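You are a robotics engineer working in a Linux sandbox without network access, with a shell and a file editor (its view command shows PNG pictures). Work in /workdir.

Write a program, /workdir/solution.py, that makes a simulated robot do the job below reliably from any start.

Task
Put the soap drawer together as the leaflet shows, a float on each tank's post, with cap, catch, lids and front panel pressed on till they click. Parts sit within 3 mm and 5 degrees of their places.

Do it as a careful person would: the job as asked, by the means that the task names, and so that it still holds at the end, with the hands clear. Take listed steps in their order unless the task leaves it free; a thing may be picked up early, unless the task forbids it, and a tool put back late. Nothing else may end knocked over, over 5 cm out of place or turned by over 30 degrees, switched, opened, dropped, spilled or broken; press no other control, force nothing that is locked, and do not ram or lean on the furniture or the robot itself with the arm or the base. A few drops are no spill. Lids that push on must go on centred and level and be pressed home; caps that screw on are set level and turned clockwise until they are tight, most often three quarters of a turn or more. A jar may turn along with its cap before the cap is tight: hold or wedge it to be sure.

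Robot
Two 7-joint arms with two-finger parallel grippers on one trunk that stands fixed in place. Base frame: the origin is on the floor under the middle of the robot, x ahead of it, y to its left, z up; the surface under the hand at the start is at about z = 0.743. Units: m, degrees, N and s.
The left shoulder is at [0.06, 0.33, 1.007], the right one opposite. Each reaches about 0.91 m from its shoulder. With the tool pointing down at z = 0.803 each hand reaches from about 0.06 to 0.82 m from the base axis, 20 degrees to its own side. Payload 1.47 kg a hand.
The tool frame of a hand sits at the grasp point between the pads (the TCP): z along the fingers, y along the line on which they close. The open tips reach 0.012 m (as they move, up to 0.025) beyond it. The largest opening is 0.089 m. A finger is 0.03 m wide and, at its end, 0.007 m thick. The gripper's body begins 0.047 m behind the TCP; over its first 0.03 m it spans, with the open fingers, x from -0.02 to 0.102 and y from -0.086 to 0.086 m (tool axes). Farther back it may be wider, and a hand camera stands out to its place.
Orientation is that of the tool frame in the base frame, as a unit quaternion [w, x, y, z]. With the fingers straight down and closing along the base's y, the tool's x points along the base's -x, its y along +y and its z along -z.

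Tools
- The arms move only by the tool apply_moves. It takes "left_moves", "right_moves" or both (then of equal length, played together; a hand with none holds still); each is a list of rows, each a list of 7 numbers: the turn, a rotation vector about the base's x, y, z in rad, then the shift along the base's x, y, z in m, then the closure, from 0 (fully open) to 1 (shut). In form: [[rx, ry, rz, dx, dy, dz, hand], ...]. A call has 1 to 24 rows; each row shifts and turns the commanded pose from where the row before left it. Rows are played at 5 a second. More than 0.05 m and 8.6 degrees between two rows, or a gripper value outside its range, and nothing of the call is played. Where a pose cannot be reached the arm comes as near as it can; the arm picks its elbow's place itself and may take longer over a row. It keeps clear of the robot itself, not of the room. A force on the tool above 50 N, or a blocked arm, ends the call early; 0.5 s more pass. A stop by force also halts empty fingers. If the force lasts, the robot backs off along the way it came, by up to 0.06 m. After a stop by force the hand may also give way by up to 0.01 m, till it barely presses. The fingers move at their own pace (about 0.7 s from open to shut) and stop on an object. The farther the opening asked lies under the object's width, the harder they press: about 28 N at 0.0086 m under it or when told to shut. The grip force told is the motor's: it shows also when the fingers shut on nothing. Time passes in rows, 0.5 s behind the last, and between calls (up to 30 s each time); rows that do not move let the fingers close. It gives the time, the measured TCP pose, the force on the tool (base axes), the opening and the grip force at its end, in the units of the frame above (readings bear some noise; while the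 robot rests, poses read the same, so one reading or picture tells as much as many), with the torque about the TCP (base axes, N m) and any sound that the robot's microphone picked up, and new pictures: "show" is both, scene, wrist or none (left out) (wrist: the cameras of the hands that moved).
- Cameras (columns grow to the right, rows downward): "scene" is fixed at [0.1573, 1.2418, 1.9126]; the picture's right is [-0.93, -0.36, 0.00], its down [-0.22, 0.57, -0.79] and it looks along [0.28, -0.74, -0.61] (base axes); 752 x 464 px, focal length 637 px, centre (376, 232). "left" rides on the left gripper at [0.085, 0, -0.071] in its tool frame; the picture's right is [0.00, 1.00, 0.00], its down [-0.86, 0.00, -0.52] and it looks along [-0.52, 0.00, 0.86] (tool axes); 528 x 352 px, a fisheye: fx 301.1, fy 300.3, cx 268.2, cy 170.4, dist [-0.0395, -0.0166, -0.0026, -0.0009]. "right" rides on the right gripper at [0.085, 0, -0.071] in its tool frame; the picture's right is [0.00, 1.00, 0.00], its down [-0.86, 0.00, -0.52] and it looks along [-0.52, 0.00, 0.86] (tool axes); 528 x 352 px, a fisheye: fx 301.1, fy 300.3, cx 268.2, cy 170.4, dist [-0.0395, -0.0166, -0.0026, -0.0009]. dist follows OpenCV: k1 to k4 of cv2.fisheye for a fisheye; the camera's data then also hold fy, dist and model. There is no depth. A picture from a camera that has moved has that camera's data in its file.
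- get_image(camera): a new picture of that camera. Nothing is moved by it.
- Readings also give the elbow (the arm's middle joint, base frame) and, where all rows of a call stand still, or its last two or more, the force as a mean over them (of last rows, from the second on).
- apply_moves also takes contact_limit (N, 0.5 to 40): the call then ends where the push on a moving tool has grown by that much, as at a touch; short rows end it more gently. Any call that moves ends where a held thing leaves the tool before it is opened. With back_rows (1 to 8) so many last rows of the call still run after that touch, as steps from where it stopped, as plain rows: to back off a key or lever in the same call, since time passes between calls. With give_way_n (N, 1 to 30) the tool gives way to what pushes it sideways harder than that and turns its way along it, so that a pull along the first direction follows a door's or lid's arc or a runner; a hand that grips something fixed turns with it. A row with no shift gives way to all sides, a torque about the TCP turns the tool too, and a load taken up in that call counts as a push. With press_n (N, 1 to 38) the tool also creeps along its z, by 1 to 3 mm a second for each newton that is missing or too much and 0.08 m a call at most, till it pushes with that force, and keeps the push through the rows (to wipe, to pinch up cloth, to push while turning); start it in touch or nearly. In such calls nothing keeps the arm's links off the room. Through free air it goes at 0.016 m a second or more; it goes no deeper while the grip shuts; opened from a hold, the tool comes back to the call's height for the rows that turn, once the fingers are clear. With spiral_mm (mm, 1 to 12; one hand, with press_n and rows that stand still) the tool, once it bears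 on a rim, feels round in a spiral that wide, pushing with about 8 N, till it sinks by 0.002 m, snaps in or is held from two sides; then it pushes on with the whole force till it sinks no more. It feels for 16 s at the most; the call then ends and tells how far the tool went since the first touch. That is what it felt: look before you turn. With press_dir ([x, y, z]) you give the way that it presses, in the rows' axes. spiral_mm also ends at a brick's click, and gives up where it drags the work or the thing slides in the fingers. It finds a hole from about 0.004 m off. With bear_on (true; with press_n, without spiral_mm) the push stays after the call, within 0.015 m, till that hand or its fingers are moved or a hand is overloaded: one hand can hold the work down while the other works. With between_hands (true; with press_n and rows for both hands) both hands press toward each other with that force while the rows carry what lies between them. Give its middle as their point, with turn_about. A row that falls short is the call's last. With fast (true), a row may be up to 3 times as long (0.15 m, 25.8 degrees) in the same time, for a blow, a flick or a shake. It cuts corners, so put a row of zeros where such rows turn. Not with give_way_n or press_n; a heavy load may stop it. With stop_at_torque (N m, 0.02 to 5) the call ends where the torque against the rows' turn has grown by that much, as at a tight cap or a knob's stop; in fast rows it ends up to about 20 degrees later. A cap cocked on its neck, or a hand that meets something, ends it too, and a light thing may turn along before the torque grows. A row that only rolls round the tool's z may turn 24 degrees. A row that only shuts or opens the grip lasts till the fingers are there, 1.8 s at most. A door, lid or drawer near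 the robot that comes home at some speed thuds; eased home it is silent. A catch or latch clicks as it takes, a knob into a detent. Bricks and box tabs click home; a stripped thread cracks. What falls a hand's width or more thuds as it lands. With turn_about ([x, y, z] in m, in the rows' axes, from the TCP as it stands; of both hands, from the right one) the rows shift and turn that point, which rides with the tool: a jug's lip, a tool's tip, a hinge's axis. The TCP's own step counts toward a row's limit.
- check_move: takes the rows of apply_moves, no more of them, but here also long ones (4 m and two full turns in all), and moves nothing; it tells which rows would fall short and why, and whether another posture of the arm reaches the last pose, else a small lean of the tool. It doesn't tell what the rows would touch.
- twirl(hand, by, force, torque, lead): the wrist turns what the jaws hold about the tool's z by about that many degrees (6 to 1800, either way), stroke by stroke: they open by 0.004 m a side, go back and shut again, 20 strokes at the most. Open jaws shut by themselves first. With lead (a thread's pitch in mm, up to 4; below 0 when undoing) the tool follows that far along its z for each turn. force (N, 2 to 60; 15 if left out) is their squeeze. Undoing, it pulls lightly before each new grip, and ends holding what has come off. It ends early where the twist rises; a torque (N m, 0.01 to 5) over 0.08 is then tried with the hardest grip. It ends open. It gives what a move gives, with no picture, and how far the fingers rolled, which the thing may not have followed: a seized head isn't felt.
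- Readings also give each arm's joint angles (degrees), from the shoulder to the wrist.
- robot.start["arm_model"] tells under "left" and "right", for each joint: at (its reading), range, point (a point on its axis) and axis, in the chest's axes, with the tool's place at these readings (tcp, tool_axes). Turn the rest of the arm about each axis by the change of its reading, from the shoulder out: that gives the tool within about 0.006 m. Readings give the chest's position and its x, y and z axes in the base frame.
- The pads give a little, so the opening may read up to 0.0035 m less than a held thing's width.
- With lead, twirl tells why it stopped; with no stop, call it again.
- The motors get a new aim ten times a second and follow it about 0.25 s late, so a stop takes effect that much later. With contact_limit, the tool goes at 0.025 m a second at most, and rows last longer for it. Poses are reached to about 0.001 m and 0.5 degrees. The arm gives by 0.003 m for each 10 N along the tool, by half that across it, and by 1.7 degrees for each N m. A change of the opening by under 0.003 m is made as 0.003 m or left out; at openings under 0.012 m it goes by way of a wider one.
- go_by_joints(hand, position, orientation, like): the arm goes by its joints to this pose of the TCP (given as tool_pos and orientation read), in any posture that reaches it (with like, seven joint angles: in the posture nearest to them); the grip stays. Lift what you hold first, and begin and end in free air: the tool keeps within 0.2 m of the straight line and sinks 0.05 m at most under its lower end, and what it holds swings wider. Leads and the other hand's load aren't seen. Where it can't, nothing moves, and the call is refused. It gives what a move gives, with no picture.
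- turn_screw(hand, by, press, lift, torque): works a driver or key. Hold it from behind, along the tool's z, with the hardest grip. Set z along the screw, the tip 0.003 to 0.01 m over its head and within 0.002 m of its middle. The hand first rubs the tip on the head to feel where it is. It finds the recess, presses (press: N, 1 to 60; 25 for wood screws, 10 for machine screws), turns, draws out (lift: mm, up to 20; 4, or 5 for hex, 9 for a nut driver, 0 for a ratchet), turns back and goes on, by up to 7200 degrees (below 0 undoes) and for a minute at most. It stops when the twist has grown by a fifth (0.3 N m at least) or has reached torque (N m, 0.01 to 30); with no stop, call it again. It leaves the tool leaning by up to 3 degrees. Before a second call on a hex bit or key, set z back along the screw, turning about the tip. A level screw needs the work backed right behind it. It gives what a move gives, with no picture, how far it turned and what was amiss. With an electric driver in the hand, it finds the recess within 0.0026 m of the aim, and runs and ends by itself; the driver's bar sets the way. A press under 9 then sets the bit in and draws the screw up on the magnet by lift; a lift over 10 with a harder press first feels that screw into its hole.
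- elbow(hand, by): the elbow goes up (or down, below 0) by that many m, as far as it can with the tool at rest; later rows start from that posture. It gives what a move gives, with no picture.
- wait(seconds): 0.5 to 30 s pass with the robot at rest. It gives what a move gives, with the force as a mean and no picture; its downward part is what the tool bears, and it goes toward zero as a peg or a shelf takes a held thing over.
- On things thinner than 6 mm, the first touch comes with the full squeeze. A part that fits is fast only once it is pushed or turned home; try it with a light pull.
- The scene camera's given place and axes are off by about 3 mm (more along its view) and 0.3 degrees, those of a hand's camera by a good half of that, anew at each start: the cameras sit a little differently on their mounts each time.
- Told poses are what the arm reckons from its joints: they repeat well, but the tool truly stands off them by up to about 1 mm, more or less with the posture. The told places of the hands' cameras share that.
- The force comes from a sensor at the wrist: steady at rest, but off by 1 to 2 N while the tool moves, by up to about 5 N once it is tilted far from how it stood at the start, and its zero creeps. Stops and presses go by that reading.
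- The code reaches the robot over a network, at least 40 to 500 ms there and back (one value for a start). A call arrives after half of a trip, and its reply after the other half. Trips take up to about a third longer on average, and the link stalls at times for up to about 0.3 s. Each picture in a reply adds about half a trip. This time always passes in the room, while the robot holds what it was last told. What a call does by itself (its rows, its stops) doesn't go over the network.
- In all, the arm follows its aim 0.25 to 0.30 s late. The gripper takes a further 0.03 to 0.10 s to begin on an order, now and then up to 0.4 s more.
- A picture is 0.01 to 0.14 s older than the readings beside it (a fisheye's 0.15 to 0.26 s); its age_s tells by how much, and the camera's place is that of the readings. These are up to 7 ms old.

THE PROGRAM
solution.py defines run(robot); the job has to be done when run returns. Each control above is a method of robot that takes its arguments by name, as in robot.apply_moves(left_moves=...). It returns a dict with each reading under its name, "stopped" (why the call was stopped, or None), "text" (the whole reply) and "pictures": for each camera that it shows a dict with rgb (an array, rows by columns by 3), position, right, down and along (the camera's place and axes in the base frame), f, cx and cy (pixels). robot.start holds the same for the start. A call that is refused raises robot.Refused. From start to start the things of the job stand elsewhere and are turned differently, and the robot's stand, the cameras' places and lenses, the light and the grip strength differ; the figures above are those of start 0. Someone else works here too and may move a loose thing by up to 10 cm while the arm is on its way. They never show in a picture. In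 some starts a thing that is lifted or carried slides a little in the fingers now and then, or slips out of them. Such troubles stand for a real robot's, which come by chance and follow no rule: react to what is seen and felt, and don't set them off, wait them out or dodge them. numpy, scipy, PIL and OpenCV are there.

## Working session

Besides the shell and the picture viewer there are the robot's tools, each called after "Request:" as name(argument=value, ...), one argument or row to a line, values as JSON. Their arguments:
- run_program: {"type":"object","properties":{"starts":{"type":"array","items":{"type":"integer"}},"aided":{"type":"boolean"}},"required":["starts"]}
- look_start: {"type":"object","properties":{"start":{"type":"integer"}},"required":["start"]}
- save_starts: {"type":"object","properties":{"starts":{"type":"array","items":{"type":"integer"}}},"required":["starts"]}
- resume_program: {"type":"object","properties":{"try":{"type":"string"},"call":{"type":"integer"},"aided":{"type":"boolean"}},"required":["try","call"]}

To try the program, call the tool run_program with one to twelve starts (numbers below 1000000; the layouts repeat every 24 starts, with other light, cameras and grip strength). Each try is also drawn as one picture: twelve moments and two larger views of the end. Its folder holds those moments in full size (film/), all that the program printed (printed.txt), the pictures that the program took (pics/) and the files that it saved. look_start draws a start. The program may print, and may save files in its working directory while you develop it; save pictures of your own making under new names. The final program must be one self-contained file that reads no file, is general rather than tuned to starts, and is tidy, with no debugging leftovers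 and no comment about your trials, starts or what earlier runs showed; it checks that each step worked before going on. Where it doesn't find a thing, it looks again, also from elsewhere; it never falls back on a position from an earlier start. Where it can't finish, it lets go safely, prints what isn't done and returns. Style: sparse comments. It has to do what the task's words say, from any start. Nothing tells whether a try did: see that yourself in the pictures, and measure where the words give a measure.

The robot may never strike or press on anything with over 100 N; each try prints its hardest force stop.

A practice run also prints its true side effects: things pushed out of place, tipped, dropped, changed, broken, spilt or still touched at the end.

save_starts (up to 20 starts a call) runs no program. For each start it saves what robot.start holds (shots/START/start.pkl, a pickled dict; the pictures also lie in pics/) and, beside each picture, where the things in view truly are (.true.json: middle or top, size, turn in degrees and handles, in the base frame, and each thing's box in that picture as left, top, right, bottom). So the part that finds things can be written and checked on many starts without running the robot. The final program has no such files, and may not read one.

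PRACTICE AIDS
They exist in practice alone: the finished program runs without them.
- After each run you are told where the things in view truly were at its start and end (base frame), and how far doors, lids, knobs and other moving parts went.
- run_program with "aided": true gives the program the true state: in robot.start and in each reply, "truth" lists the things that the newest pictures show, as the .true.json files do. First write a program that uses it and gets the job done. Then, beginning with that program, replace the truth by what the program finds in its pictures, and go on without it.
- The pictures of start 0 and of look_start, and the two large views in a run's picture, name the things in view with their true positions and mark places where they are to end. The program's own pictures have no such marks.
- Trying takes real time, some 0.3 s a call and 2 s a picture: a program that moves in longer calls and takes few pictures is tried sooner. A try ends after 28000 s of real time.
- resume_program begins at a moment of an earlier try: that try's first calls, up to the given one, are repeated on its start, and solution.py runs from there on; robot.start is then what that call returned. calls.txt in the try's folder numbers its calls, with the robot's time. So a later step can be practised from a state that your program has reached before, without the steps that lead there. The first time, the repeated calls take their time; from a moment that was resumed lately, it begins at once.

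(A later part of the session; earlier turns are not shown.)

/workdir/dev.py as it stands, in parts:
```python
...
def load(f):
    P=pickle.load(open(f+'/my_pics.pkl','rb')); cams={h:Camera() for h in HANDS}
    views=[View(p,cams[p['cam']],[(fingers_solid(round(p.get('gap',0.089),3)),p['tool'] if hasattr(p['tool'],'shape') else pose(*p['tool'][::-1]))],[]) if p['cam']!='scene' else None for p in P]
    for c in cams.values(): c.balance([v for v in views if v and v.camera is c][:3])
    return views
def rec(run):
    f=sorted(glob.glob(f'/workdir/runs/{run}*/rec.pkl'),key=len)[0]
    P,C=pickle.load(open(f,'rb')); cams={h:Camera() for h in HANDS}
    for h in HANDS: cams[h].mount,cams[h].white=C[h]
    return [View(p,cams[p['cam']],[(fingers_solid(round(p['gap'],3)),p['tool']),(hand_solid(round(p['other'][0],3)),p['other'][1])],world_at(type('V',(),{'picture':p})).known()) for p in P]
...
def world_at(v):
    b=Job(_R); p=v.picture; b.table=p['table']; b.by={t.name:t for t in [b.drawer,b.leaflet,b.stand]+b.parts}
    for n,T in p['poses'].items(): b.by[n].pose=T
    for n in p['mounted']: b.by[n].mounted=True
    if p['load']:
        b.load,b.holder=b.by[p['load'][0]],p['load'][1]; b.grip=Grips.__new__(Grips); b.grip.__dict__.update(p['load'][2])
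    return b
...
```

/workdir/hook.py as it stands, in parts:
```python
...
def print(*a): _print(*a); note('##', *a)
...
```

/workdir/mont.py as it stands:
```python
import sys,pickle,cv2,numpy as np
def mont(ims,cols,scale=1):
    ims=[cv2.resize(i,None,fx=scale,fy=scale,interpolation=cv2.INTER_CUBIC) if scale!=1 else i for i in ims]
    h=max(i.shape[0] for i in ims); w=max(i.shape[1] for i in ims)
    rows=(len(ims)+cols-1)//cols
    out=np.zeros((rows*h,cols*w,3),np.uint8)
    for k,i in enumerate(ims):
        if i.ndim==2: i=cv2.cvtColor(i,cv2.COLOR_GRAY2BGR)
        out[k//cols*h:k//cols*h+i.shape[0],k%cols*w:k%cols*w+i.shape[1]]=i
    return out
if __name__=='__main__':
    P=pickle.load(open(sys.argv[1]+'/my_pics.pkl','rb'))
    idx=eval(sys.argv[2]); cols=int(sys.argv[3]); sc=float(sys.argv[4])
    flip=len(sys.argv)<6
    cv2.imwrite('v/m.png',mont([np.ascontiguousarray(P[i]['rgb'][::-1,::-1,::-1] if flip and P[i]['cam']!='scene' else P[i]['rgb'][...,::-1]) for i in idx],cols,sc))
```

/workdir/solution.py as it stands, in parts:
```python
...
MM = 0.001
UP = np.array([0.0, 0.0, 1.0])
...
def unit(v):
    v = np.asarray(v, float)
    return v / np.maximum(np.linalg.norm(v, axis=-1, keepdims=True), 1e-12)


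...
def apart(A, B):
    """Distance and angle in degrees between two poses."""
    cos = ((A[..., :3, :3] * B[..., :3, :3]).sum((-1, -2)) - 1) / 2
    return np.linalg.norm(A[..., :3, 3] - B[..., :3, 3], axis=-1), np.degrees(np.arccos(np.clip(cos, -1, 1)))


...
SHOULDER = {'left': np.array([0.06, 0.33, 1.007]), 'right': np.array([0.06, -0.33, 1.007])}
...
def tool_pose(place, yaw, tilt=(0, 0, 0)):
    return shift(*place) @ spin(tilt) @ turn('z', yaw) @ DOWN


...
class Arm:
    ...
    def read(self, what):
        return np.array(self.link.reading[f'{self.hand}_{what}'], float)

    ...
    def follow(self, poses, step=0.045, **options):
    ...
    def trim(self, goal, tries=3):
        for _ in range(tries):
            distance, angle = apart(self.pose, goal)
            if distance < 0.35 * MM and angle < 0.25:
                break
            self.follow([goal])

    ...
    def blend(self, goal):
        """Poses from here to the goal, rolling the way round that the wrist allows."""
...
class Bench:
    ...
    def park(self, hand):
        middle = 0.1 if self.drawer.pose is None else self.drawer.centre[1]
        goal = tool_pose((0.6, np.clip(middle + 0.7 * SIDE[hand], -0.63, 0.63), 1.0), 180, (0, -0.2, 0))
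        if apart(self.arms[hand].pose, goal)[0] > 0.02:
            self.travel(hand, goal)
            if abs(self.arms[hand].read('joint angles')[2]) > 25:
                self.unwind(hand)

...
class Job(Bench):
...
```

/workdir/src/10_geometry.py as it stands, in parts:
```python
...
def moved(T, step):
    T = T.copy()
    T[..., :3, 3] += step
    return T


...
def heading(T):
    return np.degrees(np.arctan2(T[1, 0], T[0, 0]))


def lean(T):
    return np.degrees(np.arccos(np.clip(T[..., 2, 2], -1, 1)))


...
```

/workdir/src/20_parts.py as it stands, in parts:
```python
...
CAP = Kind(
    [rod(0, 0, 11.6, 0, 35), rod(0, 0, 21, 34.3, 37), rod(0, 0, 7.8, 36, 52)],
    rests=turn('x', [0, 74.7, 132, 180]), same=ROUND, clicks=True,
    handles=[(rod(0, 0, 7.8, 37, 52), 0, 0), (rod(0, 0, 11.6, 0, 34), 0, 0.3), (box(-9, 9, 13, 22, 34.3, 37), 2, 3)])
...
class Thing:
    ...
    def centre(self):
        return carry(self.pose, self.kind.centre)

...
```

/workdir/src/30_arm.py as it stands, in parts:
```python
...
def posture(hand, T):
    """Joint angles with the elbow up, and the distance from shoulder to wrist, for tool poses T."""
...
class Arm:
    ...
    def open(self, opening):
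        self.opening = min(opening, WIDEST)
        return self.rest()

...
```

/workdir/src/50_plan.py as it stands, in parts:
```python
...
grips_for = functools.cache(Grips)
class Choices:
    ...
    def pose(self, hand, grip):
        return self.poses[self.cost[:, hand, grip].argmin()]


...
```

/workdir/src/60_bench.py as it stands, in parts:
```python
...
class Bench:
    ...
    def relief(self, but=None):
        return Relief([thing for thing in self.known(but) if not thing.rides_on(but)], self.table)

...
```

Request:
run_program(
  starts=[1012,1013,1014,1015,1016,1017,1018,1019,1020,1021,1022,1023],
)

```text
start 1012: the program ran to its end; ended at 627 s after 296 calls; force stops 0; side effects: none; picture: runs/021_start1012/film.png
truly, at the start (base frame, m): soap drawer middle [0.609, -0.078, 0.763], turned -92.0 degrees; blue detergent tank middle [0.562, 0.116, 0.765], turned -73.0 degrees; tank float middle [0.622, 0.316, 0.745], turned 82.0 degrees; pink softener tank middle [0.611, -0.261, 0.765], turned -94.0 degrees; tank float middle [0.497, -0.439, 0.745], turned 118.0 degrees; powder flap middle [0.776, -0.427, 0.77], turned -68.0 degrees; blue tank lid middle [0.624, -0.366, 0.747], turned -94.0 degrees; pink tank lid middle [0.598, 0.208, 0.747], turned -85.0 degrees; siphon cap middle [0.739, -0.266, 0.762], turned 88.0 degrees; release catch middle [0.521, 0.341, 0.746], turned 29.0 degrees; drawer front panel middle [0.723, 0.233, 0.771], turned -80.0 degrees; slotted rest middle [0.775, -0.428, 0.744], turned -68.0 degrees
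truly, at the end (base frame, m): soap drawer middle [0.609, -0.073, 0.763], turned -94.0 degrees; blue detergent tank middle [0.611, -0.008, 0.772], turned -94.0 degrees; pink softener tank middle [0.602, -0.137, 0.772], turned -94.0 degrees; powder flap middle [0.601, -0.073, 0.773], turned 86.0 degrees; blue tank lid middle [0.605, -0.008, 0.806], turned -94.0 degrees; pink tank lid middle [0.596, -0.137, 0.806], turned -94.0 degrees; siphon cap middle [0.686, -0.079, 0.769], turned 16.0 degrees; release catch middle [0.699, -0.15, 0.785], turned -94.0 degrees; drawer front panel middle [0.509, -0.066, 0.779], turned -94.0 degrees; slotted rest middle [0.776, -0.427, 0.744], turned -68.0 degrees; pillar candle middle [0.935, 0.478, 0.795], turned -76.0 degrees; trinket dish middle [0.964, -0.601, 0.748], turned -100.0 degrees

start 1013: the program ran to its end; ended at 557 s after 288 calls; force stops 0; side effects: none; picture: runs/021_start1013/film.png
truly, at the start (base frame, m): soap drawer middle [0.639, 0.141, 0.766], turned -94.0 degrees; blue detergent tank middle [0.557, 0.325, 0.768], turned -107.0 degrees; tank float middle [0.563, 0.552, 0.748], turned 125.0 degrees; pink softener tank middle [0.581, -0.049, 0.768], turned -94.0 degrees; tank float middle [0.474, -0.249, 0.748], turned 103.0 degrees; powder flap middle [0.667, -0.257, 0.773], turned -103.0 degrees; blue tank lid middle [0.532, -0.123, 0.75], turned -90.0 degrees; pink tank lid middle [0.617, 0.419, 0.75], turned -88.0 degrees; siphon cap middle [0.672, -0.133, 0.758], turned 80.0 degrees; release catch middle [0.665, 0.476, 0.749], turned -97.0 degrees; drawer front panel middle [0.774, 0.416, 0.774], turned -95.0 degrees; slotted rest middle [0.665, -0.256, 0.747],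 turned -103.0 degrees
truly, at the end (base frame, m): soap drawer middle [0.64, 0.15, 0.766], turned -93.0 degrees; blue detergent tank middle [0.641, 0.215, 0.775], turned -93.0 degrees; pink softener tank middle [0.633, 0.085, 0.775], turned -93.0 degrees; powder flap middle [0.631, 0.15, 0.776], turned 87.0 degrees; blue tank lid middle [0.635, 0.216, 0.81], turned 87.0 degrees; pink tank lid middle [0.627, 0.085, 0.81], turned -93.0 degrees; siphon cap middle [0.717, 0.145, 0.773], turned -105.0 degrees; release catch middle [0.731, 0.074, 0.789], turned -94.0 degrees; drawer front panel middle [0.54, 0.156, 0.783], turned -93.0 degrees; slotted rest middle [0.665, -0.256, 0.747], turned -103.0 degrees; pillar candle middle [0.992, 0.664, 0.799], turned -79.0 degrees
Trying again: the right hand did not get through.

start 1014: the program ran to its end; ended at 717 s after 327 calls; force stops 0; side effects: none; picture: runs/021_start1014/film.png
truly, at the start (base frame, m): soap drawer middle [0.598, -0.027, 0.761], turned -95.0 degrees; blue detergent tank middle [0.58, 0.165, 0.763], turned -87.0 degrees; tank float middle [0.658, 0.316, 0.743], turned 179.0 degrees; pink softener tank middle [0.505, -0.188, 0.763], turned -109.0 degrees; tank float middle [0.506, -0.381, 0.743], turned 65.0 degrees; powder flap middle [0.712, -0.363, 0.768], turned -128.0 degrees; blue tank lid middle [0.551, -0.317, 0.745], turned -89.0 degrees; pink tank lid middle [0.576, 0.245, 0.745], turned -93.0 degrees; siphon cap middle [0.734, -0.26, 0.752], turned -176.0 degrees; release catch middle [0.678, 0.372, 0.744], turned -105.0 degrees; drawer front panel middle [0.733, 0.268, 0.769], turned -89.0 degrees; slotted rest middle [0.711, -0.362, 0.742], turned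 -128.0 degrees
truly, at the end (base frame, m): soap drawer middle [0.596, -0.025, 0.761], turned -95.0 degrees; blue detergent tank middle [0.598, 0.04, 0.77], turned -95.0 degrees; pink softener tank middle [0.588, -0.09, 0.77], turned -95.0 degrees; powder flap middle [0.589, -0.024, 0.771], turned -95.0 degrees; blue tank lid middle [0.592, 0.041, 0.804], turned 85.0 degrees; pink tank lid middle [0.582, -0.089, 0.804], turned 85.0 degrees; siphon cap middle [0.673, -0.032, 0.767], turned -17.0 degrees; release catch middle [0.686, -0.103, 0.783], turned -95.0 degrees; drawer front panel middle [0.497, -0.017, 0.777], turned -95.0 degrees; slotted rest middle [0.712, -0.363, 0.742], turned -129.0 degrees; trinket dish middle [0.922, -0.572, 0.746], turned -104.0 degrees; pillar candle middle [0.967, 0.507, 0.794], turned -80.0 degrees
Trying again: the fingers missed the float of the pink tank.

start 1015: the program ran to its end; ended at 635 s after 313 calls; force stops 0; side effects: none; picture: runs/021_start1015/film.png
truly, at the start (base frame, m): soap drawer middle [0.658, -0.009, 0.768], turned 86.0 degrees; blue detergent tank middle [0.651, 0.189, 0.77], turned -84.0 degrees; tank float middle [0.526, 0.37, 0.75], turned -44.0 degrees; pink softener tank middle [0.631, -0.196, 0.77], turned -83.0 degrees; tank float middle [0.634, -0.262, 0.75], turned 103.0 degrees; powder flap middle [0.764, -0.394, 0.775], turned -51.0 degrees; blue tank lid middle [0.749, -0.276, 0.752], turned -82.0 degrees; pink tank lid middle [0.579, 0.269, 0.752], turned -97.0 degrees; siphon cap middle [0.813, -0.198, 0.767], turned 82.0 degrees; release catch middle [0.713, 0.395, 0.751], turned 26.0 degrees; drawer front panel middle [0.775, 0.353, 0.776],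 turned -87.0 degrees
truly, at the end (base frame, m): soap drawer middle [0.658, -0.009, 0.768], turned 87.0 degrees; blue detergent tank middle [0.656, -0.074, 0.777], turned 87.0 degrees; pink softener tank middle [0.664, 0.056, 0.777], turned 87.0 degrees; powder flap middle [0.666, -0.009, 0.778], turned 87.0 degrees; blue tank lid middle [0.662, -0.075, 0.811], turned -93.0 degrees; pink tank lid middle [0.67, 0.056, 0.811], turned -93.0 degrees; siphon cap middle [0.581, -0.004, 0.774], turned -172.0 degrees; release catch middle [0.567, 0.067, 0.79], turned -93.0 degrees; drawer front panel middle [0.758, -0.015, 0.784], turned 87.0 degrees; slotted rest middle [0.763, -0.395, 0.749], turned -51.0 degrees; pillar candle middle [0.962, 0.595, 0.8], turned -72.0 degrees
Trying again: the blue tank is not where it was.

start 1016: the program ran to its end; ended at 586 s after 206 calls; force stops 0; side effects: none; picture: runs/021_start1016/film.png
truly, at the start (base frame, m): soap drawer middle [0.637, 0.09, 0.763], turned -83.0 degrees; blue detergent tank middle [0.57, 0.254, 0.765], turned -84.0 degrees; tank float middle [0.448, 0.425, 0.745], turned 9.0 degrees; pink softener tank middle [0.645, -0.108, 0.765], turned -82.0 degrees; tank float middle [0.589, -0.298, 0.745], turned 83.0 degrees; powder flap middle [0.694, -0.296, 0.77], turned -71.0 degrees; blue tank lid middle [0.637, -0.198, 0.747], turned -78.0 degrees; pink tank lid middle [0.606, 0.381, 0.747], turned -90.0 degrees; siphon cap middle [0.845, -0.103, 0.762], turned 89.0 degrees; release catch middle [0.683, 0.501, 0.746], turned -85.0 degrees; drawer front panel middle [0.731, 0.372, 0.771], turned -81.0 degrees; slotted rest middle [0.692, -0.297, 0.744], turned -71.0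 degrees
truly, at the end (base frame, m): soap drawer middle [0.637, 0.09, 0.763], turned -83.0 degrees; blue detergent tank middle [0.57, 0.254, 0.765], turned -84.0 degrees; tank float middle [0.448, 0.425, 0.745], turned 9.0 degrees; pink softener tank middle [0.645, -0.108, 0.765], turned -82.0 degrees; tank float middle [0.589, -0.298, 0.745], turned 83.0 degrees; powder flap middle [0.694, -0.296, 0.77], turned -71.0 degrees; blue tank lid middle [0.637, -0.198, 0.747], turned -78.0 degrees; pink tank lid middle [0.606, 0.381, 0.747], turned -90.0 degrees; siphon cap middle [0.9, -0.118, 0.762], turned 90.0 degrees; release catch middle [0.683, 0.501, 0.746], turned -85.0 degrees; drawer front panel middle [0.731, 0.372, 0.771], turned -81.0 degrees; pillar candle middle [0.915, 0.666, 0.796], turned -71.0 degrees; slotted rest middle [0.692, -0.297, 0.744], turned -71.0 degrees
Trying again: the fingers missed the siphon cap.
Trying again: the fingers cannot get at the siphon cap.
Trying again: the fingers cannot get at the siphon cap.
Trying again: the fingers cannot get at the siphon cap.
Trying again: the fingers cannot get at the siphon cap.
Trying again: the fingers cannot get at the siphon cap.
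Trying again: the fingers cannot get at the siphon cap.
Trying again: the fingers cannot get at the siphon cap.
Trying again: the fingers cannot get at the siphon cap.
Trying again: the fingers cannot get at the siphon cap.
Trying again: the fingers cannot get at the siphon cap.
Trying again: the fingers cannot get at the siphon cap.
Trying again: the fingers cannot get at the siphon cap.
Trying again: the fingers cannot get at the siphon cap.
Trying again: the fingers cannot get at the siphon cap.
Trying again: the fingers cannot get at the siphon cap.
Trying again: the fingers cannot get at the siphon cap.
Trying again: the fingers cannot get at the siphon cap.
Not done: the siphon cap is not fitted.
Not done: the release catch is not fitted.
Not done: the powder flap is not fitted.
Not done: the blue tank is not fitted.
Not done: the pink tank is not fitted.
Not done: the float of the blue tank is not fitted.
Not done: the float of the pink tank is not fitted.
Not done: the blue lid is not fitted.
Not done: the pink lid is not fitted.
Not done: the front panel is not fitted.

start 1017: the program ran to its end; ended at 727 s after 313 calls; force stops 0; side effects: none; picture: runs/021_start1017/film.png
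truly, at the start (base frame, m): soap drawer middle [0.695, -0.027, 0.763], turned 168.0 degrees; blue detergent tank middle [0.662, 0.184, 0.765], turned -100.0 degrees; tank float middle [0.727, 0.385, 0.745], turned 96.0 degrees; pink softener tank middle [0.619, -0.204, 0.765], turned -93.0 degrees; tank float middle [0.493, -0.382, 0.745], turned -16.0 degrees; powder flap middle [0.777, -0.417, 0.77], turned -86.0 degrees; blue tank lid middle [0.619, -0.293, 0.747], turned -81.0 degrees; pink tank lid middle [0.704, 0.27, 0.747], turned -110.0 degrees; siphon cap middle [0.749, -0.288, 0.762], turned 81.0 degrees; release catch middle [0.589, 0.303, 0.746], turned 121.0 degrees; drawer front panel middle [0.866, 0.23, 0.771], turned -86.0 degrees
truly, at the end (base frame, m): soap drawer middle [0.698, -0.025, 0.763], turned 164.0 degrees; blue detergent tank middle [0.761, -0.04, 0.772], turned 164.0 degrees; pink softener tank middle [0.637, -0.004, 0.772], turned 164.0 degrees; powder flap middle [0.7, -0.017, 0.773], turned -16.0 degrees; blue tank lid middle [0.763, -0.035, 0.806], turned -16.0 degrees; pink tank lid middle [0.638, 0.001, 0.806], turned -16.0 degrees; siphon cap middle [0.677, -0.099, 0.769], turned 164.0 degrees; release catch middle [0.605, -0.098, 0.785], turned 164.0 degrees; drawer front panel middle [0.725, 0.071, 0.779], turned 164.0 degrees; slotted rest middle [0.775, -0.417, 0.744], turned -86.0 degrees

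start 1018: the program ran to its end; ended at 626 s after 318 calls; force stops 0; side effects: none; picture: runs/021_start1018/film.png
truly, at the start (base frame, m): soap drawer middle [0.591, 0.143, 0.768], turned 1.0 degrees; blue detergent tank middle [0.555, 0.311, 0.77], turned -84.0 degrees; tank float middle [0.536, 0.509, 0.75], turned 115.0 degrees; pink softener tank middle [0.511, -0.067, 0.77], turned -117.0 degrees; tank float middle [0.587, -0.273, 0.75], turned 59.0 degrees; powder flap middle [0.723, -0.212, 0.775], turned -82.0 degrees; blue tank lid middle [0.531, -0.194, 0.752], turned -89.0 degrees; pink tank lid middle [0.512, 0.41, 0.752], turned -84.0 degrees; siphon cap middle [0.706, -0.108, 0.767], turned 86.0 degrees; release catch middle [0.65, 0.413, 0.751], turned -112.0 degrees; drawer front panel middle [0.723, 0.374, 0.776], turned -93.0 degrees; slotted rest middle [0.721, -0.213, 0.749], turned -82.0 degrees
truly, at the end (base frame, m): soap drawer middle [0.59, 0.143, 0.768], turned 1.0 degrees; blue detergent tank middle [0.525, 0.139, 0.777], turned 1.0 degrees; pink softener tank middle [0.655, 0.141, 0.777], turned 1.0 degrees; powder flap middle [0.591, 0.135, 0.778], turned -179.0 degrees; blue tank lid middle [0.525, 0.133, 0.811], turned 1.0 degrees; pink tank lid middle [0.655, 0.135, 0.811], turned -179.0 degrees; siphon cap middle [0.589, 0.22, 0.774], turned 74.0 degrees; release catch middle [0.659, 0.239, 0.79], turned 1.0 degrees; drawer front panel middle [0.592, 0.043, 0.784], turned 1.0 degrees; pillar candle middle [0.947, 0.646, 0.801], turned -78.0 degrees; trinket dish middle [0.939, -0.434, 0.753], turned -102.0 degrees; slotted rest middle [0.721, -0.213, 0.749], turned -82.0 degrees

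start 1019: the program ran to its end; ended at 899 s after 431 calls; force stops 0; side effects: none; picture: runs/021_start1019/film.png
truly, at the start (base frame, m): soap drawer middle [0.665, -0.025, 0.762], turned -96.0 degrees; blue detergent tank middle [0.604, 0.166, 0.764], turned -74.0 degrees; tank float middle [0.588, 0.408, 0.744], turned -77.0 degrees; pink softener tank middle [0.576, -0.198, 0.764], turned -101.0 degrees; tank float middle [0.466, -0.349, 0.744], turned 2.0 degrees; powder flap middle [0.758, -0.394, 0.769], turned -83.0 degrees; blue tank lid middle [0.591, -0.283, 0.746], turned -103.0 degrees; pink tank lid middle [0.685, 0.263, 0.746], turned 93.0 degrees; siphon cap middle [0.74, -0.208, 0.761], turned 89.0 degrees; release catch middle [0.733, 0.356, 0.745], turned -112.0 degrees; drawer front panel middle [0.832, 0.259, 0.77], turned -85.0 degrees
truly, at the end (base frame, m): soap drawer middle [0.664, -0.028, 0.762], turned -95.0 degrees; blue detergent tank middle [0.667, 0.038, 0.771], turned -95.0 degrees; pink softener tank middle [0.655, -0.092, 0.771], turned -95.0 degrees; powder flap middle [0.656, -0.027, 0.772], turned 85.0 degrees; blue tank lid middle [0.661, 0.038, 0.805], turned -95.0 degrees; pink tank lid middle [0.649, -0.091, 0.805], turned 85.0 degrees; siphon cap middle [0.741, -0.035, 0.768], turned 41.0 degrees; release catch middle [0.753, -0.107, 0.784], turned -96.0 degrees; drawer front panel middle [0.565, -0.018, 0.778], turned -95.0 degrees; slotted rest middle [0.756, -0.394, 0.743], turned -83.0 degrees; trinket dish middle [0.949, -0.597, 0.747], turned -108.0 degrees
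Trying again: the blue tank slipped out of the fingers.
Trying again: the blue tank is not in its place.
Trying again: the float of the blue tank slipped out of the fingers.

start 1020: the program ran to its end; ended at 534 s after 272 calls; force stops 0; side effects: none; picture: runs/021_start1020/film.png
truly, at the start (base frame, m): soap drawer middle [0.63, 0.11, 0.769], turned -89.0 degrees; blue detergent tank middle [0.594, 0.291, 0.771], turned -94.0 degrees; tank float middle [0.659, 0.482, 0.751], turned 81.0 degrees; pink softener tank middle [0.593, -0.094, 0.771], turned -100.0 degrees; tank float middle [0.498, -0.299, 0.751], turned 54.0 degrees; powder flap middle [0.805, -0.257, 0.776], turned -96.0 degrees; blue tank lid middle [0.583, -0.19, 0.753], turned -86.0 degrees; pink tank lid middle [0.513, 0.376, 0.753], turned -84.0 degrees; siphon cap middle [0.782, -0.118, 0.768], turned 91.0 degrees; release catch middle [0.602, 0.448, 0.752], turned -93.0 degrees; drawer front panel middle [0.739, 0.356, 0.777], turned -89.0 degrees
truly, at the end (base frame, m): soap drawer middle [0.628, 0.112, 0.769], turned -88.0 degrees; blue detergent tank middle [0.623, 0.177, 0.778], turned -88.0 degrees; pink softener tank middle [0.628, 0.047, 0.778], turned -88.0 degrees; powder flap middle [0.621, 0.112, 0.779], turned -88.0 degrees; blue tank lid middle [0.617, 0.177, 0.812], turned -88.0 degrees; pink tank lid middle [0.622, 0.047, 0.812], turned -88.0 degrees; siphon cap middle [0.705, 0.115, 0.775], turned 83.0 degrees; release catch middle [0.727, 0.046, 0.791], turned -89.0 degrees; drawer front panel middle [0.529, 0.108, 0.785], turned -88.0 degrees

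start 1021: the program ran to its end; ended at 753 s after 318 calls; force stops 0; side effects: none; picture: runs/021_start1021/film.png
truly, at the start (base frame, m): soap drawer middle [0.647, 0.036, 0.775], turned -32.0 degrees; blue detergent tank middle [0.582, 0.223, 0.777], turned -86.0 degrees; tank float middle [0.489, 0.301, 0.757], turned -95.0 degrees; pink softener tank middle [0.629, -0.166, 0.777], turned -95.0 degrees; tank float middle [0.629, -0.382, 0.757], turned 120.0 degrees; powder flap middle [0.724, -0.369, 0.782], turned -55.0 degrees; blue tank lid middle [0.636, -0.252, 0.759], turned -91.0 degrees; pink tank lid middle [0.6, 0.315, 0.759], turned -76.0 degrees; siphon cap middle [0.789, -0.231, 0.774], turned 128.0 degrees; release catch middle [0.629, 0.383, 0.758], turned -85.0 degrees; drawer front panel middle [0.742, 0.358, 0.783], turned -97.0 degrees
truly, at the end (base frame, m): soap drawer middle [0.647, 0.037, 0.775], turned -32.0 degrees; pink softener tank middle [0.7, -0.001, 0.784], turned -32.0 degrees; powder flap middle [0.643, 0.029, 0.785], turned -32.0 degrees; blue tank lid middle [0.588, 0.064, 0.818], turned 148.0 degrees; pink tank lid middle [0.697, -0.006, 0.818], turned 147.0 degrees; siphon cap middle [0.688, 0.102, 0.781], turned 119.0 degrees; release catch middle [0.757, 0.08, 0.797], turned 148.0 degrees; drawer front panel middle [0.594, -0.048, 0.791], turned -33.0 degrees; slotted rest middle [0.723, -0.37, 0.756], turned -56.0 degrees; pillar candle middle [0.948, 0.594, 0.807], turned -75.0 degrees
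Trying again: the blue tank is not where it was.

start 1022: the program ran to its end; ended at 640 s after 319 calls; force stops 0; side effects: none; picture: runs/021_start1022/film.png
truly, at the start (base frame, m): soap drawer middle [0.657, 0.019, 0.759], turned -83.0 degrees; blue detergent tank middle [0.552, 0.199, 0.761], turned -84.0 degrees; tank float middle [0.453, 0.283, 0.741], turned 71.0 degrees; pink softener tank middle [0.569, -0.173, 0.761], turned -102.0 degrees; tank float middle [0.71, -0.358, 0.741], turned 108.0 degrees; powder flap middle [0.835, -0.313, 0.766], turned -103.0 degrees; blue tank lid middle [0.628, -0.283, 0.743], turned -63.0 degrees; pink tank lid middle [0.602, 0.286, 0.743], turned -80.0 degrees; siphon cap middle [0.794, -0.202, 0.758], turned 95.0 degrees; release catch middle [0.616, 0.397, 0.742], turned 150.0 degrees; drawer front panel middle [0.755, 0.347, 0.742], turned -79.0 degrees
truly, at the end (base frame, m): soap drawer middle [0.656, 0.02, 0.759], turned -85.0 degrees; blue detergent tank middle [0.648, 0.084, 0.768], turned -85.0 degrees; pink softener tank middle [0.658, -0.045, 0.768], turned -85.0 degrees; powder flap middle [0.648, 0.019, 0.769], turned -85.0 degrees; blue tank lid middle [0.642, 0.084, 0.802], turned -85.0 degrees; pink tank lid middle [0.653, -0.045, 0.802], turned -85.0 degrees; siphon cap middle [0.733, 0.027, 0.765], turned 93.0 degrees; release catch middle [0.758, -0.042, 0.781], turned -85.0 degrees; drawer front panel middle [0.557, 0.011, 0.775], turned -85.0 degrees; pillar candle middle [0.94, 0.585, 0.791], turned -71.0 degrees
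Trying again: the pink tank is not where it was.

start 1023: the program ran to its end; ended at 749 s after 380 calls; force stops 0; side effects: none; picture: runs/021_start1023/film.png
truly, at the start (base frame, m): soap drawer middle [0.614, 0.058, 0.766], turned -91.0 degrees; blue detergent tank middle [0.581, 0.228, 0.768], turned -93.0 degrees; tank float middle [0.682, 0.435, 0.748], turned 83.0 degrees; pink softener tank middle [0.546, -0.121, 0.768], turned -85.0 degrees; tank float middle [0.449, -0.325, 0.748], turned 69.0 degrees; powder flap middle [0.674, -0.356, 0.773], turned -96.0 degrees; blue tank lid middle [0.579, -0.21, 0.75], turned -94.0 degrees; pink tank lid middle [0.564, 0.336, 0.75], turned -120.0 degrees; siphon cap middle [0.704, -0.213, 0.765], turned 80.0 degrees; release catch middle [0.673, 0.329, 0.749], turned -74.0 degrees; drawer front panel middle [0.772, 0.339, 0.774], turned -112.0 degrees; slotted rest middle [0.672, -0.355, 0.747], turned -96.0 degrees
truly, at the end (base frame, m): soap drawer middle [0.612, 0.06, 0.766], turned -90.0 degrees; blue detergent tank middle [0.608, 0.125, 0.775], turned -90.0 degrees; pink softener tank middle [0.609, -0.005, 0.775], turned -90.0 degrees; powder flap middle [0.604, 0.059, 0.776], turned -90.0 degrees; blue tank lid middle [0.602, 0.125, 0.809], turned -90.0 degrees; pink tank lid middle [0.603, -0.005, 0.809], turned -90.0 degrees; siphon cap middle [0.689, 0.06, 0.772], turned 13.0 degrees; release catch middle [0.708, -0.01, 0.788], turned -90.0 degrees; drawer front panel middle [0.512, 0.06, 0.782], turned -90.0 degrees; slotted rest middle [0.672, -0.355, 0.747], turned -96.0 degrees; pillar candle middle [0.963, 0.593, 0.799], turned -79.0 degrees
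Trying again: the powder flap slipped out of the fingers.
Trying again: the front panel slipped out of the fingers.
```

View /workdir/runs/021_start1016/film.png

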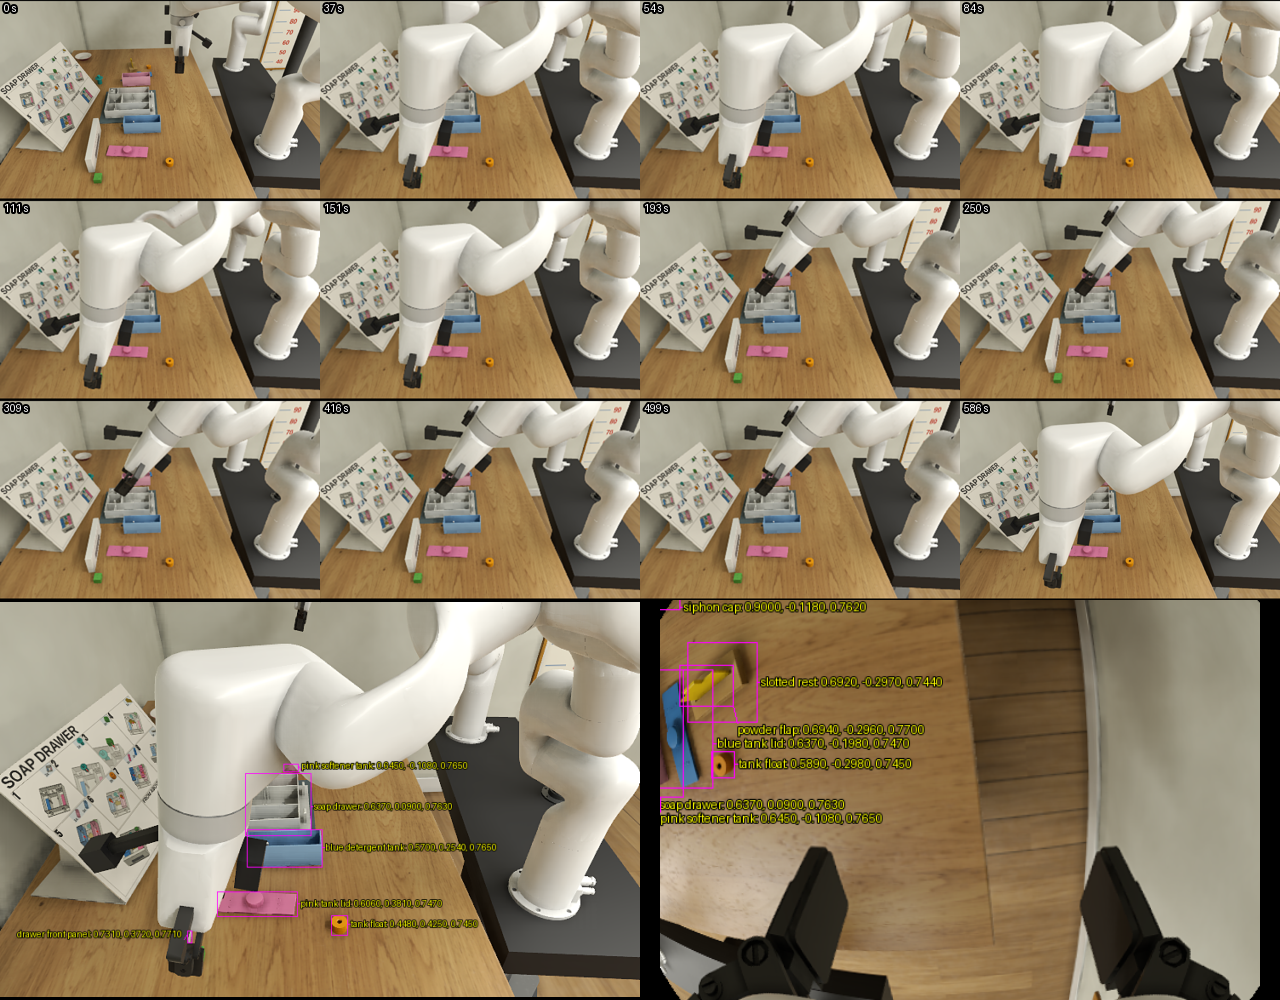

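```bash
cd /workdir && ls runs/021_start1016 runs/021_start1016/pics | head -60; sed -n 20,60p runs/021_start1016/calls.txt | cut -c1-220; cat pp.py dev.py
```

```text
runs/021_start1016:
calls.txt
film
film.png
pics
printed.txt
solution.py

runs/021_start1016/pics:
000_left.json
000_left.png
000_right.json
000_right.png
000_scene.json
000_scene.png
002_left.json
002_left.png
005_right.json
005_right.png
007_left.json
007_left.png
012_right.json
012_right.png
016_right.json
016_right.png
019_right.json
019_right.png
022_right.json
022_right.png
027_left.json
027_left.png
030_left.json
030_left.png
033_left.json
033_left.png
037_right.json
037_right.png
051_right.json
051_right.png
055_right.json
055_right.png
059_right.json
059_right.png
063_left.json
063_left.png
065_right.json
065_right.png
068_left.json
068_left.png
073_right.json
073_right.png
076_left.json
076_left.png
078_right.json
078_right.png
080_left.json
080_left.png
085_right.json
085_right.png
088_left.json
20 66.5 s apply_moves
21 67.5 s apply_moves
22 71.8 s apply_moves
23 72.8 s apply_moves
24 84.0 s apply_moves
25 88.2 s apply_moves
26 89.2 s apply_moves
27 91.0 s apply_moves
28 92.1 s apply_moves
29 93.3 s apply_moves
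30 96.3 s apply_moves
31 97.3 s apply_moves
32 98.7 s apply_moves
33 100.2 s apply_moves
34 101.7 s apply_moves
35 103.6 s apply_moves
36 105.8 s apply_moves
37 106.8 s apply_moves
38 110.6 s apply_moves
39 113.4 s apply_moves
40 114.4 s apply_moves
41 119.2 s apply_moves
42 120.9 s apply_moves
43 121.9 s apply_moves
44 134.7 s apply_moves
45 137.2 s go_by_joints
46 139.0 s apply_moves
47 141.1 s go_by_joints
48 142.1 s apply_moves
49 144.4 s go_by_joints
50 145.4 s apply_moves
51 149.2 s apply_moves
52 150.9 s go_by_joints
53 153.0 s go_by_joints
54 154.0 s apply_moves
55 164.6 s go_by_joints
56 165.5 s apply_moves
57 167.9 s go_by_joints
58 169.0 s apply_moves
59 171.3 s go_by_joints
60 172.3 s apply_moves
import sys,glob,cv2,numpy as np
ims=[]
for n in sys.argv[3:]:
    f=glob.glob(f'runs/{sys.argv[1]}/pics/{int(n):03d}_*.png')[0]; im=cv2.imread(f); cv2.putText(im,f.split('/')[-1][:-4],(5,20),0,0.7,(0,255,255),2); ims.append(cv2.resize(im,None,fx=.7,fy=.7,interpolation=cv2.INTER_AREA))
c=int(sys.argv[2])
while len(ims)%c: ims.append(0*ims[0])
cv2.imwrite('v/a.png',np.vstack([np.hstack(ims[i:i+c]) for i in range(0,len(ims),c)]))
import glob,pickle,sys,time
for _f in sorted(glob.glob('/workdir/src/[0-9]*.py')): exec(compile(open(_f).read(),_f,'exec'))
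from mont import mont
def note(*a): pass
TRUE={'drawer':'soap drawer','siphon cap':'siphon cap','release catch':'release catch','powder flap':'powder flap','blue tank':'blue detergent tank','pink tank':'pink softener tank','float of the blue tank':'tank float','float of the pink tank':'tank float','blue lid':'blue tank lid','pink lid':'pink tank lid','front panel':'drawer front panel','leaflet':'leaflet'}
def err(t,truths,T=None):
    T=t.pose if T is None else T
    c=carry(T,t.kind.solid.centre); cand=[u for u in truths if u['name']==TRUE[t.name]]
    if not cand: return ''
    u=min(cand,key=lambda u:np.linalg.norm(c-u['centre'])); per=360/len(t.kind.same)
    return f"{((c-u['centre'])*1000).round(1)} {((heading(T)-u['yaw']+per/2)%per-per/2)*(per>20):.1f} tilt {lean(T):.0f}/{u['tilt']}"
def overlay(v,things,sc=1,crop=False):
    im=cv2.resize(np.ascontiguousarray(v.picture['rgb'][...,::-1]),None,fx=sc,fy=sc,interpolation=cv2.INTER_CUBIC)
    for t in things:
        if t.pose is None: continue
        P=carry(t.pose,t.kind.solid.outline(carry(inv(t.pose),v.eye))[0]); P=P[v.sees(P,[o for o in things if o is not t and o.pose is not None])]
        uv=np.round((v.project(P)+0.5)*sc-0.5).astype(int); im[uv[:,1],uv[:,0]]=(0,0,255) if t.colour not in('pink','orange') else (0,255,0)
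    return im
COL={'pink':(180,100,255),'blue':(255,80,0),'teal':(180,180,0),'green':(0,220,0),'yellow':(0,255,255),'orange':(0,110,255),'white':(200,200,200)}
def masks(v):
    im=v.mask('lit')[...,None]*np.array([30,30,30.])
    for k,c in COL.items(): im=im+v.mask(k)[...,None]*np.array(c)
    return im.clip(0,255).astype(np.uint8)
def load(f):
    P=pickle.load(open(f+'/my_pics.pkl','rb')); cams={h:Camera() for h in HANDS}
    views=[View(p,cams[p['cam']],[(fingers_solid(round(p.get('gap',0.089),3)),p['tool'] if hasattr(p['tool'],'shape') else pose(*p['tool'][::-1]))],[]) if p['cam']!='scene' else None for p in P]
    for c in cams.values(): c.balance([v for v in views if v and v.camera is c][:3])
    return views
def rec(run):
    f=sorted(glob.glob(f'/workdir/runs/{run}*/rec.pkl'),key=len)[0]
    P,C=pickle.load(open(f,'rb')); cams={h:Camera() for h in HANDS}
    for h in HANDS: cams[h].mount,cams[h].white=C[h]
    return [View(p,cams[p['cam']],[(fingers_solid(round(p['gap'],3)),p['tool']),(hand_solid(round(p['other'][0],3)),p['other'][1])],world_at(type('V',(),{'picture':p})).known()) for p in P]
class _R: start={}
def world_at(v):
    b=Job(_R); p=v.picture; b.table=p['table']; b.by={t.name:t for t in [b.drawer,b.leaflet,b.stand]+b.parts}
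    for n,T in p['poses'].items(): b.by[n].pose=T
    for n in p['mounted']: b.by[n].mounted=True
    if p['load']:
        b.load,b.holder=b.by[p['load'][0]],p['load'][1]; b.grip=Grips.__new__(Grips); b.grip.__dict__.update(p['load'][2])
    return b
def sheet(views,out,sc=1,cols=2,ov=True):
    ims=[]
    for v in views:
        im=overlay(v,world_at(v).known() if ov else [],sc); cv2.putText(im,str(v.picture['call']),(5,20),0,0.6,(0,255,255),2); ims.append(im)
    while len(ims)%cols: ims.append(0*ims[0])
    cv2.imwrite(out,np.vstack([np.hstack(ims[i:i+cols]) for i in range(0,len(ims),cols)]))
```

```bash
cd /workdir && md5sum solution.py && python3 pp.py 021_start1016 3 37 51 55 59 65 73 && cat runs/021_start1016/pics/037_right.json | head -c 900
```

```text
b5ddf5452f7eb249126b2c7da1095288  solution.py
{"position": [0.8434, -0.101, 0.9712], "right": [0.3865, -0.9222, 0.0034], "down": [-0.9222, -0.3865, 0.0152], "along": [-0.0127, -0.009, -0.9999], "f": 301.1, "cx": 268.2, "cy": 170.4, "fy": 300.3, "dist": [-0.0395, -0.0166, -0.0026, -0.0009], "model": "fisheye", "age_s": 0.163}
```

View /workdir/v/a.png

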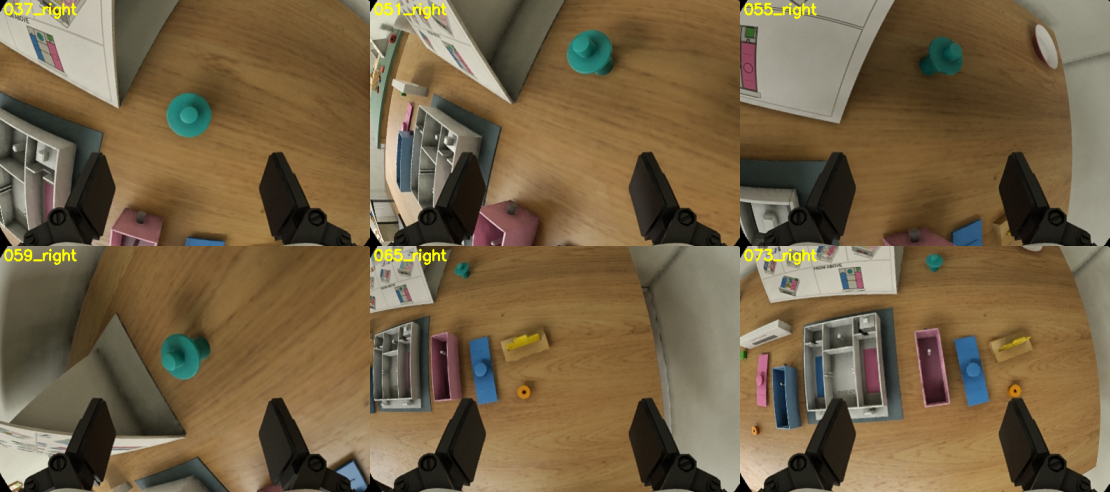

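```bash
cd /workdir && cat > t_far.py <<'E'
from dev import *
V=rec('020_start104')
v=[v for v in V if 'siphon cap' in v.picture['poses']][7]
b=world_at(v); cap=b.by['siphon cap']
print(v.picture['call'],cap.centre,b.leaflet.pose[:3,3],heading(b.leaflet.pose))
cap.pose=moved(cap.pose,[0.9-cap.centre[0],-0.118-cap.centre[1],0])
g=grips_for(CAP); rel=b.relief(cap)
tools=((cap.pose@CAP.same)[:,None]@g.tools).reshape(-1,4,4); W=np.tile(g.width,24); C=np.tile(g.cost,24)
q,s=posture('right',tools); tilt=180-lean(tools)
for lo,hi in((0,30),(30,45),(45,55),(55,62),(62,70),(70,80),(80,91)):
    m=np.flatnonzero((tilt>=lo)&(tilt<hi)&(np.abs(q[:,6])<166)&(np.abs(q[:,4])<85)); m=m[np.argsort(s[m])[:300]]
    room=np.array([rel.room(tools[k][None],W[k])[0] for k in m]); 
    for k in m[room>0][:2]: print(lo,hi,round(s[k],4),q[k].round(),W[k],round(C[k],1),tools[k][:3,3].round(3),round(tilt[k]))
S=pickle.load(open(glob.glob('shots/*/start.pkl')[0],'rb'))
m=S['arm_model']['right']; print(m if not isinstance(m,dict) else {k:v for k,v in m.items()})
E
python3 t_far.py
```

```text
36 [0.71281895 0.09897259 0.85168169] [0.84133664 0.18405985 0.73597151] -93.9668237679967
0 30 0.678 [ 13.  74.   0.  23.   5.  53. -10.] 0.0156 3.4 [ 0.897 -0.119  0.896] 30
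0 30 0.678 [ 13.  74.   0.  23.   5.  53. -10.] 0.0156 3.4 [ 0.897 -0.119  0.896] 30
30 45 0.6308 [ 14.  64.   0.  50.  15.  22. -19.] 0.0156 2.1 [ 0.891 -0.121  0.894] 45
30 45 0.6308 [ 14.  64.   0.  50.  15.  22. 161.] 0.0156 2.1 [ 0.891 -0.121  0.894] 45
45 55 0.6182 [ 15.  62.   0.  58.  33.   9. -36.] 0.0156 1.4 [ 0.889 -0.122  0.892] 52
45 55 0.6182 [ 15.  62.   0.  58.  33.   9. 144.] 0.0156 1.4 [ 0.889 -0.122  0.892] 52
55 62 0.6016 [ 16.  66.   0.  67.  33. -15.  -6.] 0.0232 1.5 [ 0.877 -0.121  0.844] 60
55 62 0.6016 [ 16.  66.   0.  67.  33. -15.  -6.] 0.0232 1.5 [ 0.877 -0.121  0.844] 60
62 70 0.6109 [  8.  71.   0.  62. -33. -24.  24.] 0.0232 4.5 [ 0.876 -0.127  0.842] 67
62 70 0.6109 [   8.   71.    0.   62.  -33.  -24. -156.] 0.0232 4.5 [ 0.876 -0.127  0.842] 67
70 80 0.6108 [  9.  70.   0.  62. -26. -30.  19.] 0.0156 1.7 [ 0.881 -0.125  0.886] 75
70 80 0.6108 [   9.   70.    0.   62.  -26.  -30. -161.] 0.0156 1.7 [ 0.881 -0.125  0.886] 75
80 91 0.6183 [  9.  76.   0.  58. -20. -38.  14.] 0.0156 2.7 [ 0.879 -0.126  0.883] 82
80 91 0.6183 [  9.  76.   0.  58. -20. -38.  14.] 0.0156 2.7 [ 0.879 -0.126  0.883] 82
{'at': [98.1, -24.17, -62.9, 110.55, -21.6, 81.61, -139.3], 'range': [[-175.0, 175.0], [-116.0, 118.0], [-175.0, 175.0], [-3.0, 181.0], [-175.0, 175.0], [-95.0, 178.0], [-175.0, 175.0]], 'point': [[0.06, -0.33, 0.0], [0.06, -0.33, 0.0], [0.0769, -0.4488, 0.2673], [0.1201, -0.4206, 0.2771], [0.4036, -0.2144, 0.2985], [0.4036, -0.2144, 0.2985], [0.4612, -0.1648, 0.2016]], 'axis': [[0.0, 0.0, 1.0], [-0.99, -0.141, 0.0], [0.0577, -0.4053, 0.9124], [-0.5655, 0.7399, 0.3644], [0.7501, 0.6451, -0.1456], [-0.652, 0.7582, 0.0003], [0.0001, 0.0005, -1.0]], 'slides': [False, False, False, False, False, False, False], 'tcp': [0.4613, -0.1648, 0.0518], 'tool_axes':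 [[-1.0, 0.0001, -0.0001], [0.0001, 1.0, 0.0005], [0.0001, 0.0005, -1.0]]}
```

```bash
cd /workdir && sed -i 's/\[7\]$/[2]/; /^S=pickle/d; /^m=S/d' t_far.py && python3 t_far.py; grep -n "PLAN" runs/020_start104/log.txt | head -3; ls old
```

```text
16 [ 0.84595479 -0.10074685  0.76170053] [0.84133664 0.18405985 0.73597151] -93.9668237679967
0 30 0.6974 [13. 80.  0. 23.  3. 55. -9.] 0.0156 3.2 [ 0.895 -0.12   0.805] 23
0 30 0.6974 [13. 80.  0. 23.  3. 55. -9.] 0.0156 3.2 [ 0.895 -0.12   0.805] 23
30 45 0.6522 [ 13.  84.   0.  23.   8.  36. -12.] 0.0156 2.6 [ 0.894 -0.12   0.805] 38
30 45 0.6522 [ 13.  84.   0.  23.   8.  36. -12.] 0.0156 2.6 [ 0.894 -0.12   0.805] 38
45 55 0.6313 [  12.   74.    0.   50.  -48.    6. -128.] 0.0156 1.4 [ 0.888 -0.119  0.802] 53
45 55 0.6313 [ 12.  74.   0.  50. -48.   6.  52.] 0.0156 1.4 [ 0.888 -0.119  0.802] 53
62 70 0.6292 [  8.  81.   0.  51. -32. -22.  24.] 0.0156 1.2 [ 0.884 -0.124  0.798] 68
62 70 0.6292 [  8.  81.   0.  51. -32. -22.  24.] 0.0156 1.2 [ 0.884 -0.124  0.798] 68
70 80 0.6343 [  9.  87.   0.  47. -23. -31.  16.] 0.0156 1.7 [ 0.881 -0.125  0.796] 75
70 80 0.6343 [  9.  87.   0.  47. -23. -31.  16.] 0.0156 1.7 [ 0.881 -0.125  0.796] 75
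80 91 0.6477 [  9.  99.   0.  30. -22. -33.  16.] 0.0156 2.7 [ 0.879 -0.126  0.793] 83
80 91 0.6477 [  9.  99.   0.  30. -22. -33.  16.] 0.0156 2.7 [ 0.879 -0.126  0.793] 83
11: 23 PLAN siphon cap 4.22 right seat  tilts 30 30 w 15.60
29: 49 PLAN release catch 1.02 left seat  tilts 15 15 w 26.00
51: 78 PLAN powder flap 0.27 right seat  tilts 14 15 w 6.00
final_014.py
final_021.py
fit17.py
fit_drawer.py
fit_parts.py
rect.py
sol_011.py
src_012
src_014
src_021
x_base.py
x_kin.py
```

```bash
cd /workdir && cat > exp_reach.py <<'E'


def run(robot):
    b = Job(robot)
    b.park('left')
    arm = b.arms['right']
    out = unit([1, 0.2, 0])
    for tilt, yaw, side in ((0, 180, 0), (30, 180, 0), (45, 180, 0), (45, 120, 8), (53, 180, 0), (53, 180, 6), (62, 180, 0), (70, 180, 0), (70, 180, 10)):
        tv = np.cross(out, UP) * np.radians(tilt) + out * np.radians(side)
        def at(r): return tool_pose((SHOULDER['right'] + r * out) * [1, 1, 0] + [0, 0, 0.88], yaw, tv)
        rs = np.arange(0.5, 1.0, 0.0005)
        ss = posture('right', np.array([at(r) for r in rs]))[1]
        arm.follow(arm.blend(at(np.interp(0.58, ss, rs))))
        print('tilt', tilt, yaw, side, arm.pose[:3, 2].round(2))
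        for s in (0.6, 0.625, 0.632, 0.638, 0.643, 0.648):
            T = at(np.interp(s, ss, rs))
            r = arm.follow([T], 0.01); arm.trim(T, 1)
            d, a = apart(arm.pose, T)
            print(' ', s, f'{d/MM:.1f}mm {a:.1f}deg', arm.read('joint angles').round().astype(int).tolist(), posture('right', T)[0][3:6].round().astype(int).tolist(), (r['stopped'] or '')[:80])
        arm.follow([at(np.interp(0.56, ss, rs))])
E
cat src/[0-9]*.py exp_reach.py | grep -v '^ *note(' > solution.py; python3 -c "import solution"; python3 layouts.py 2>/dev/null | head -30
```

```text
(no output)
```

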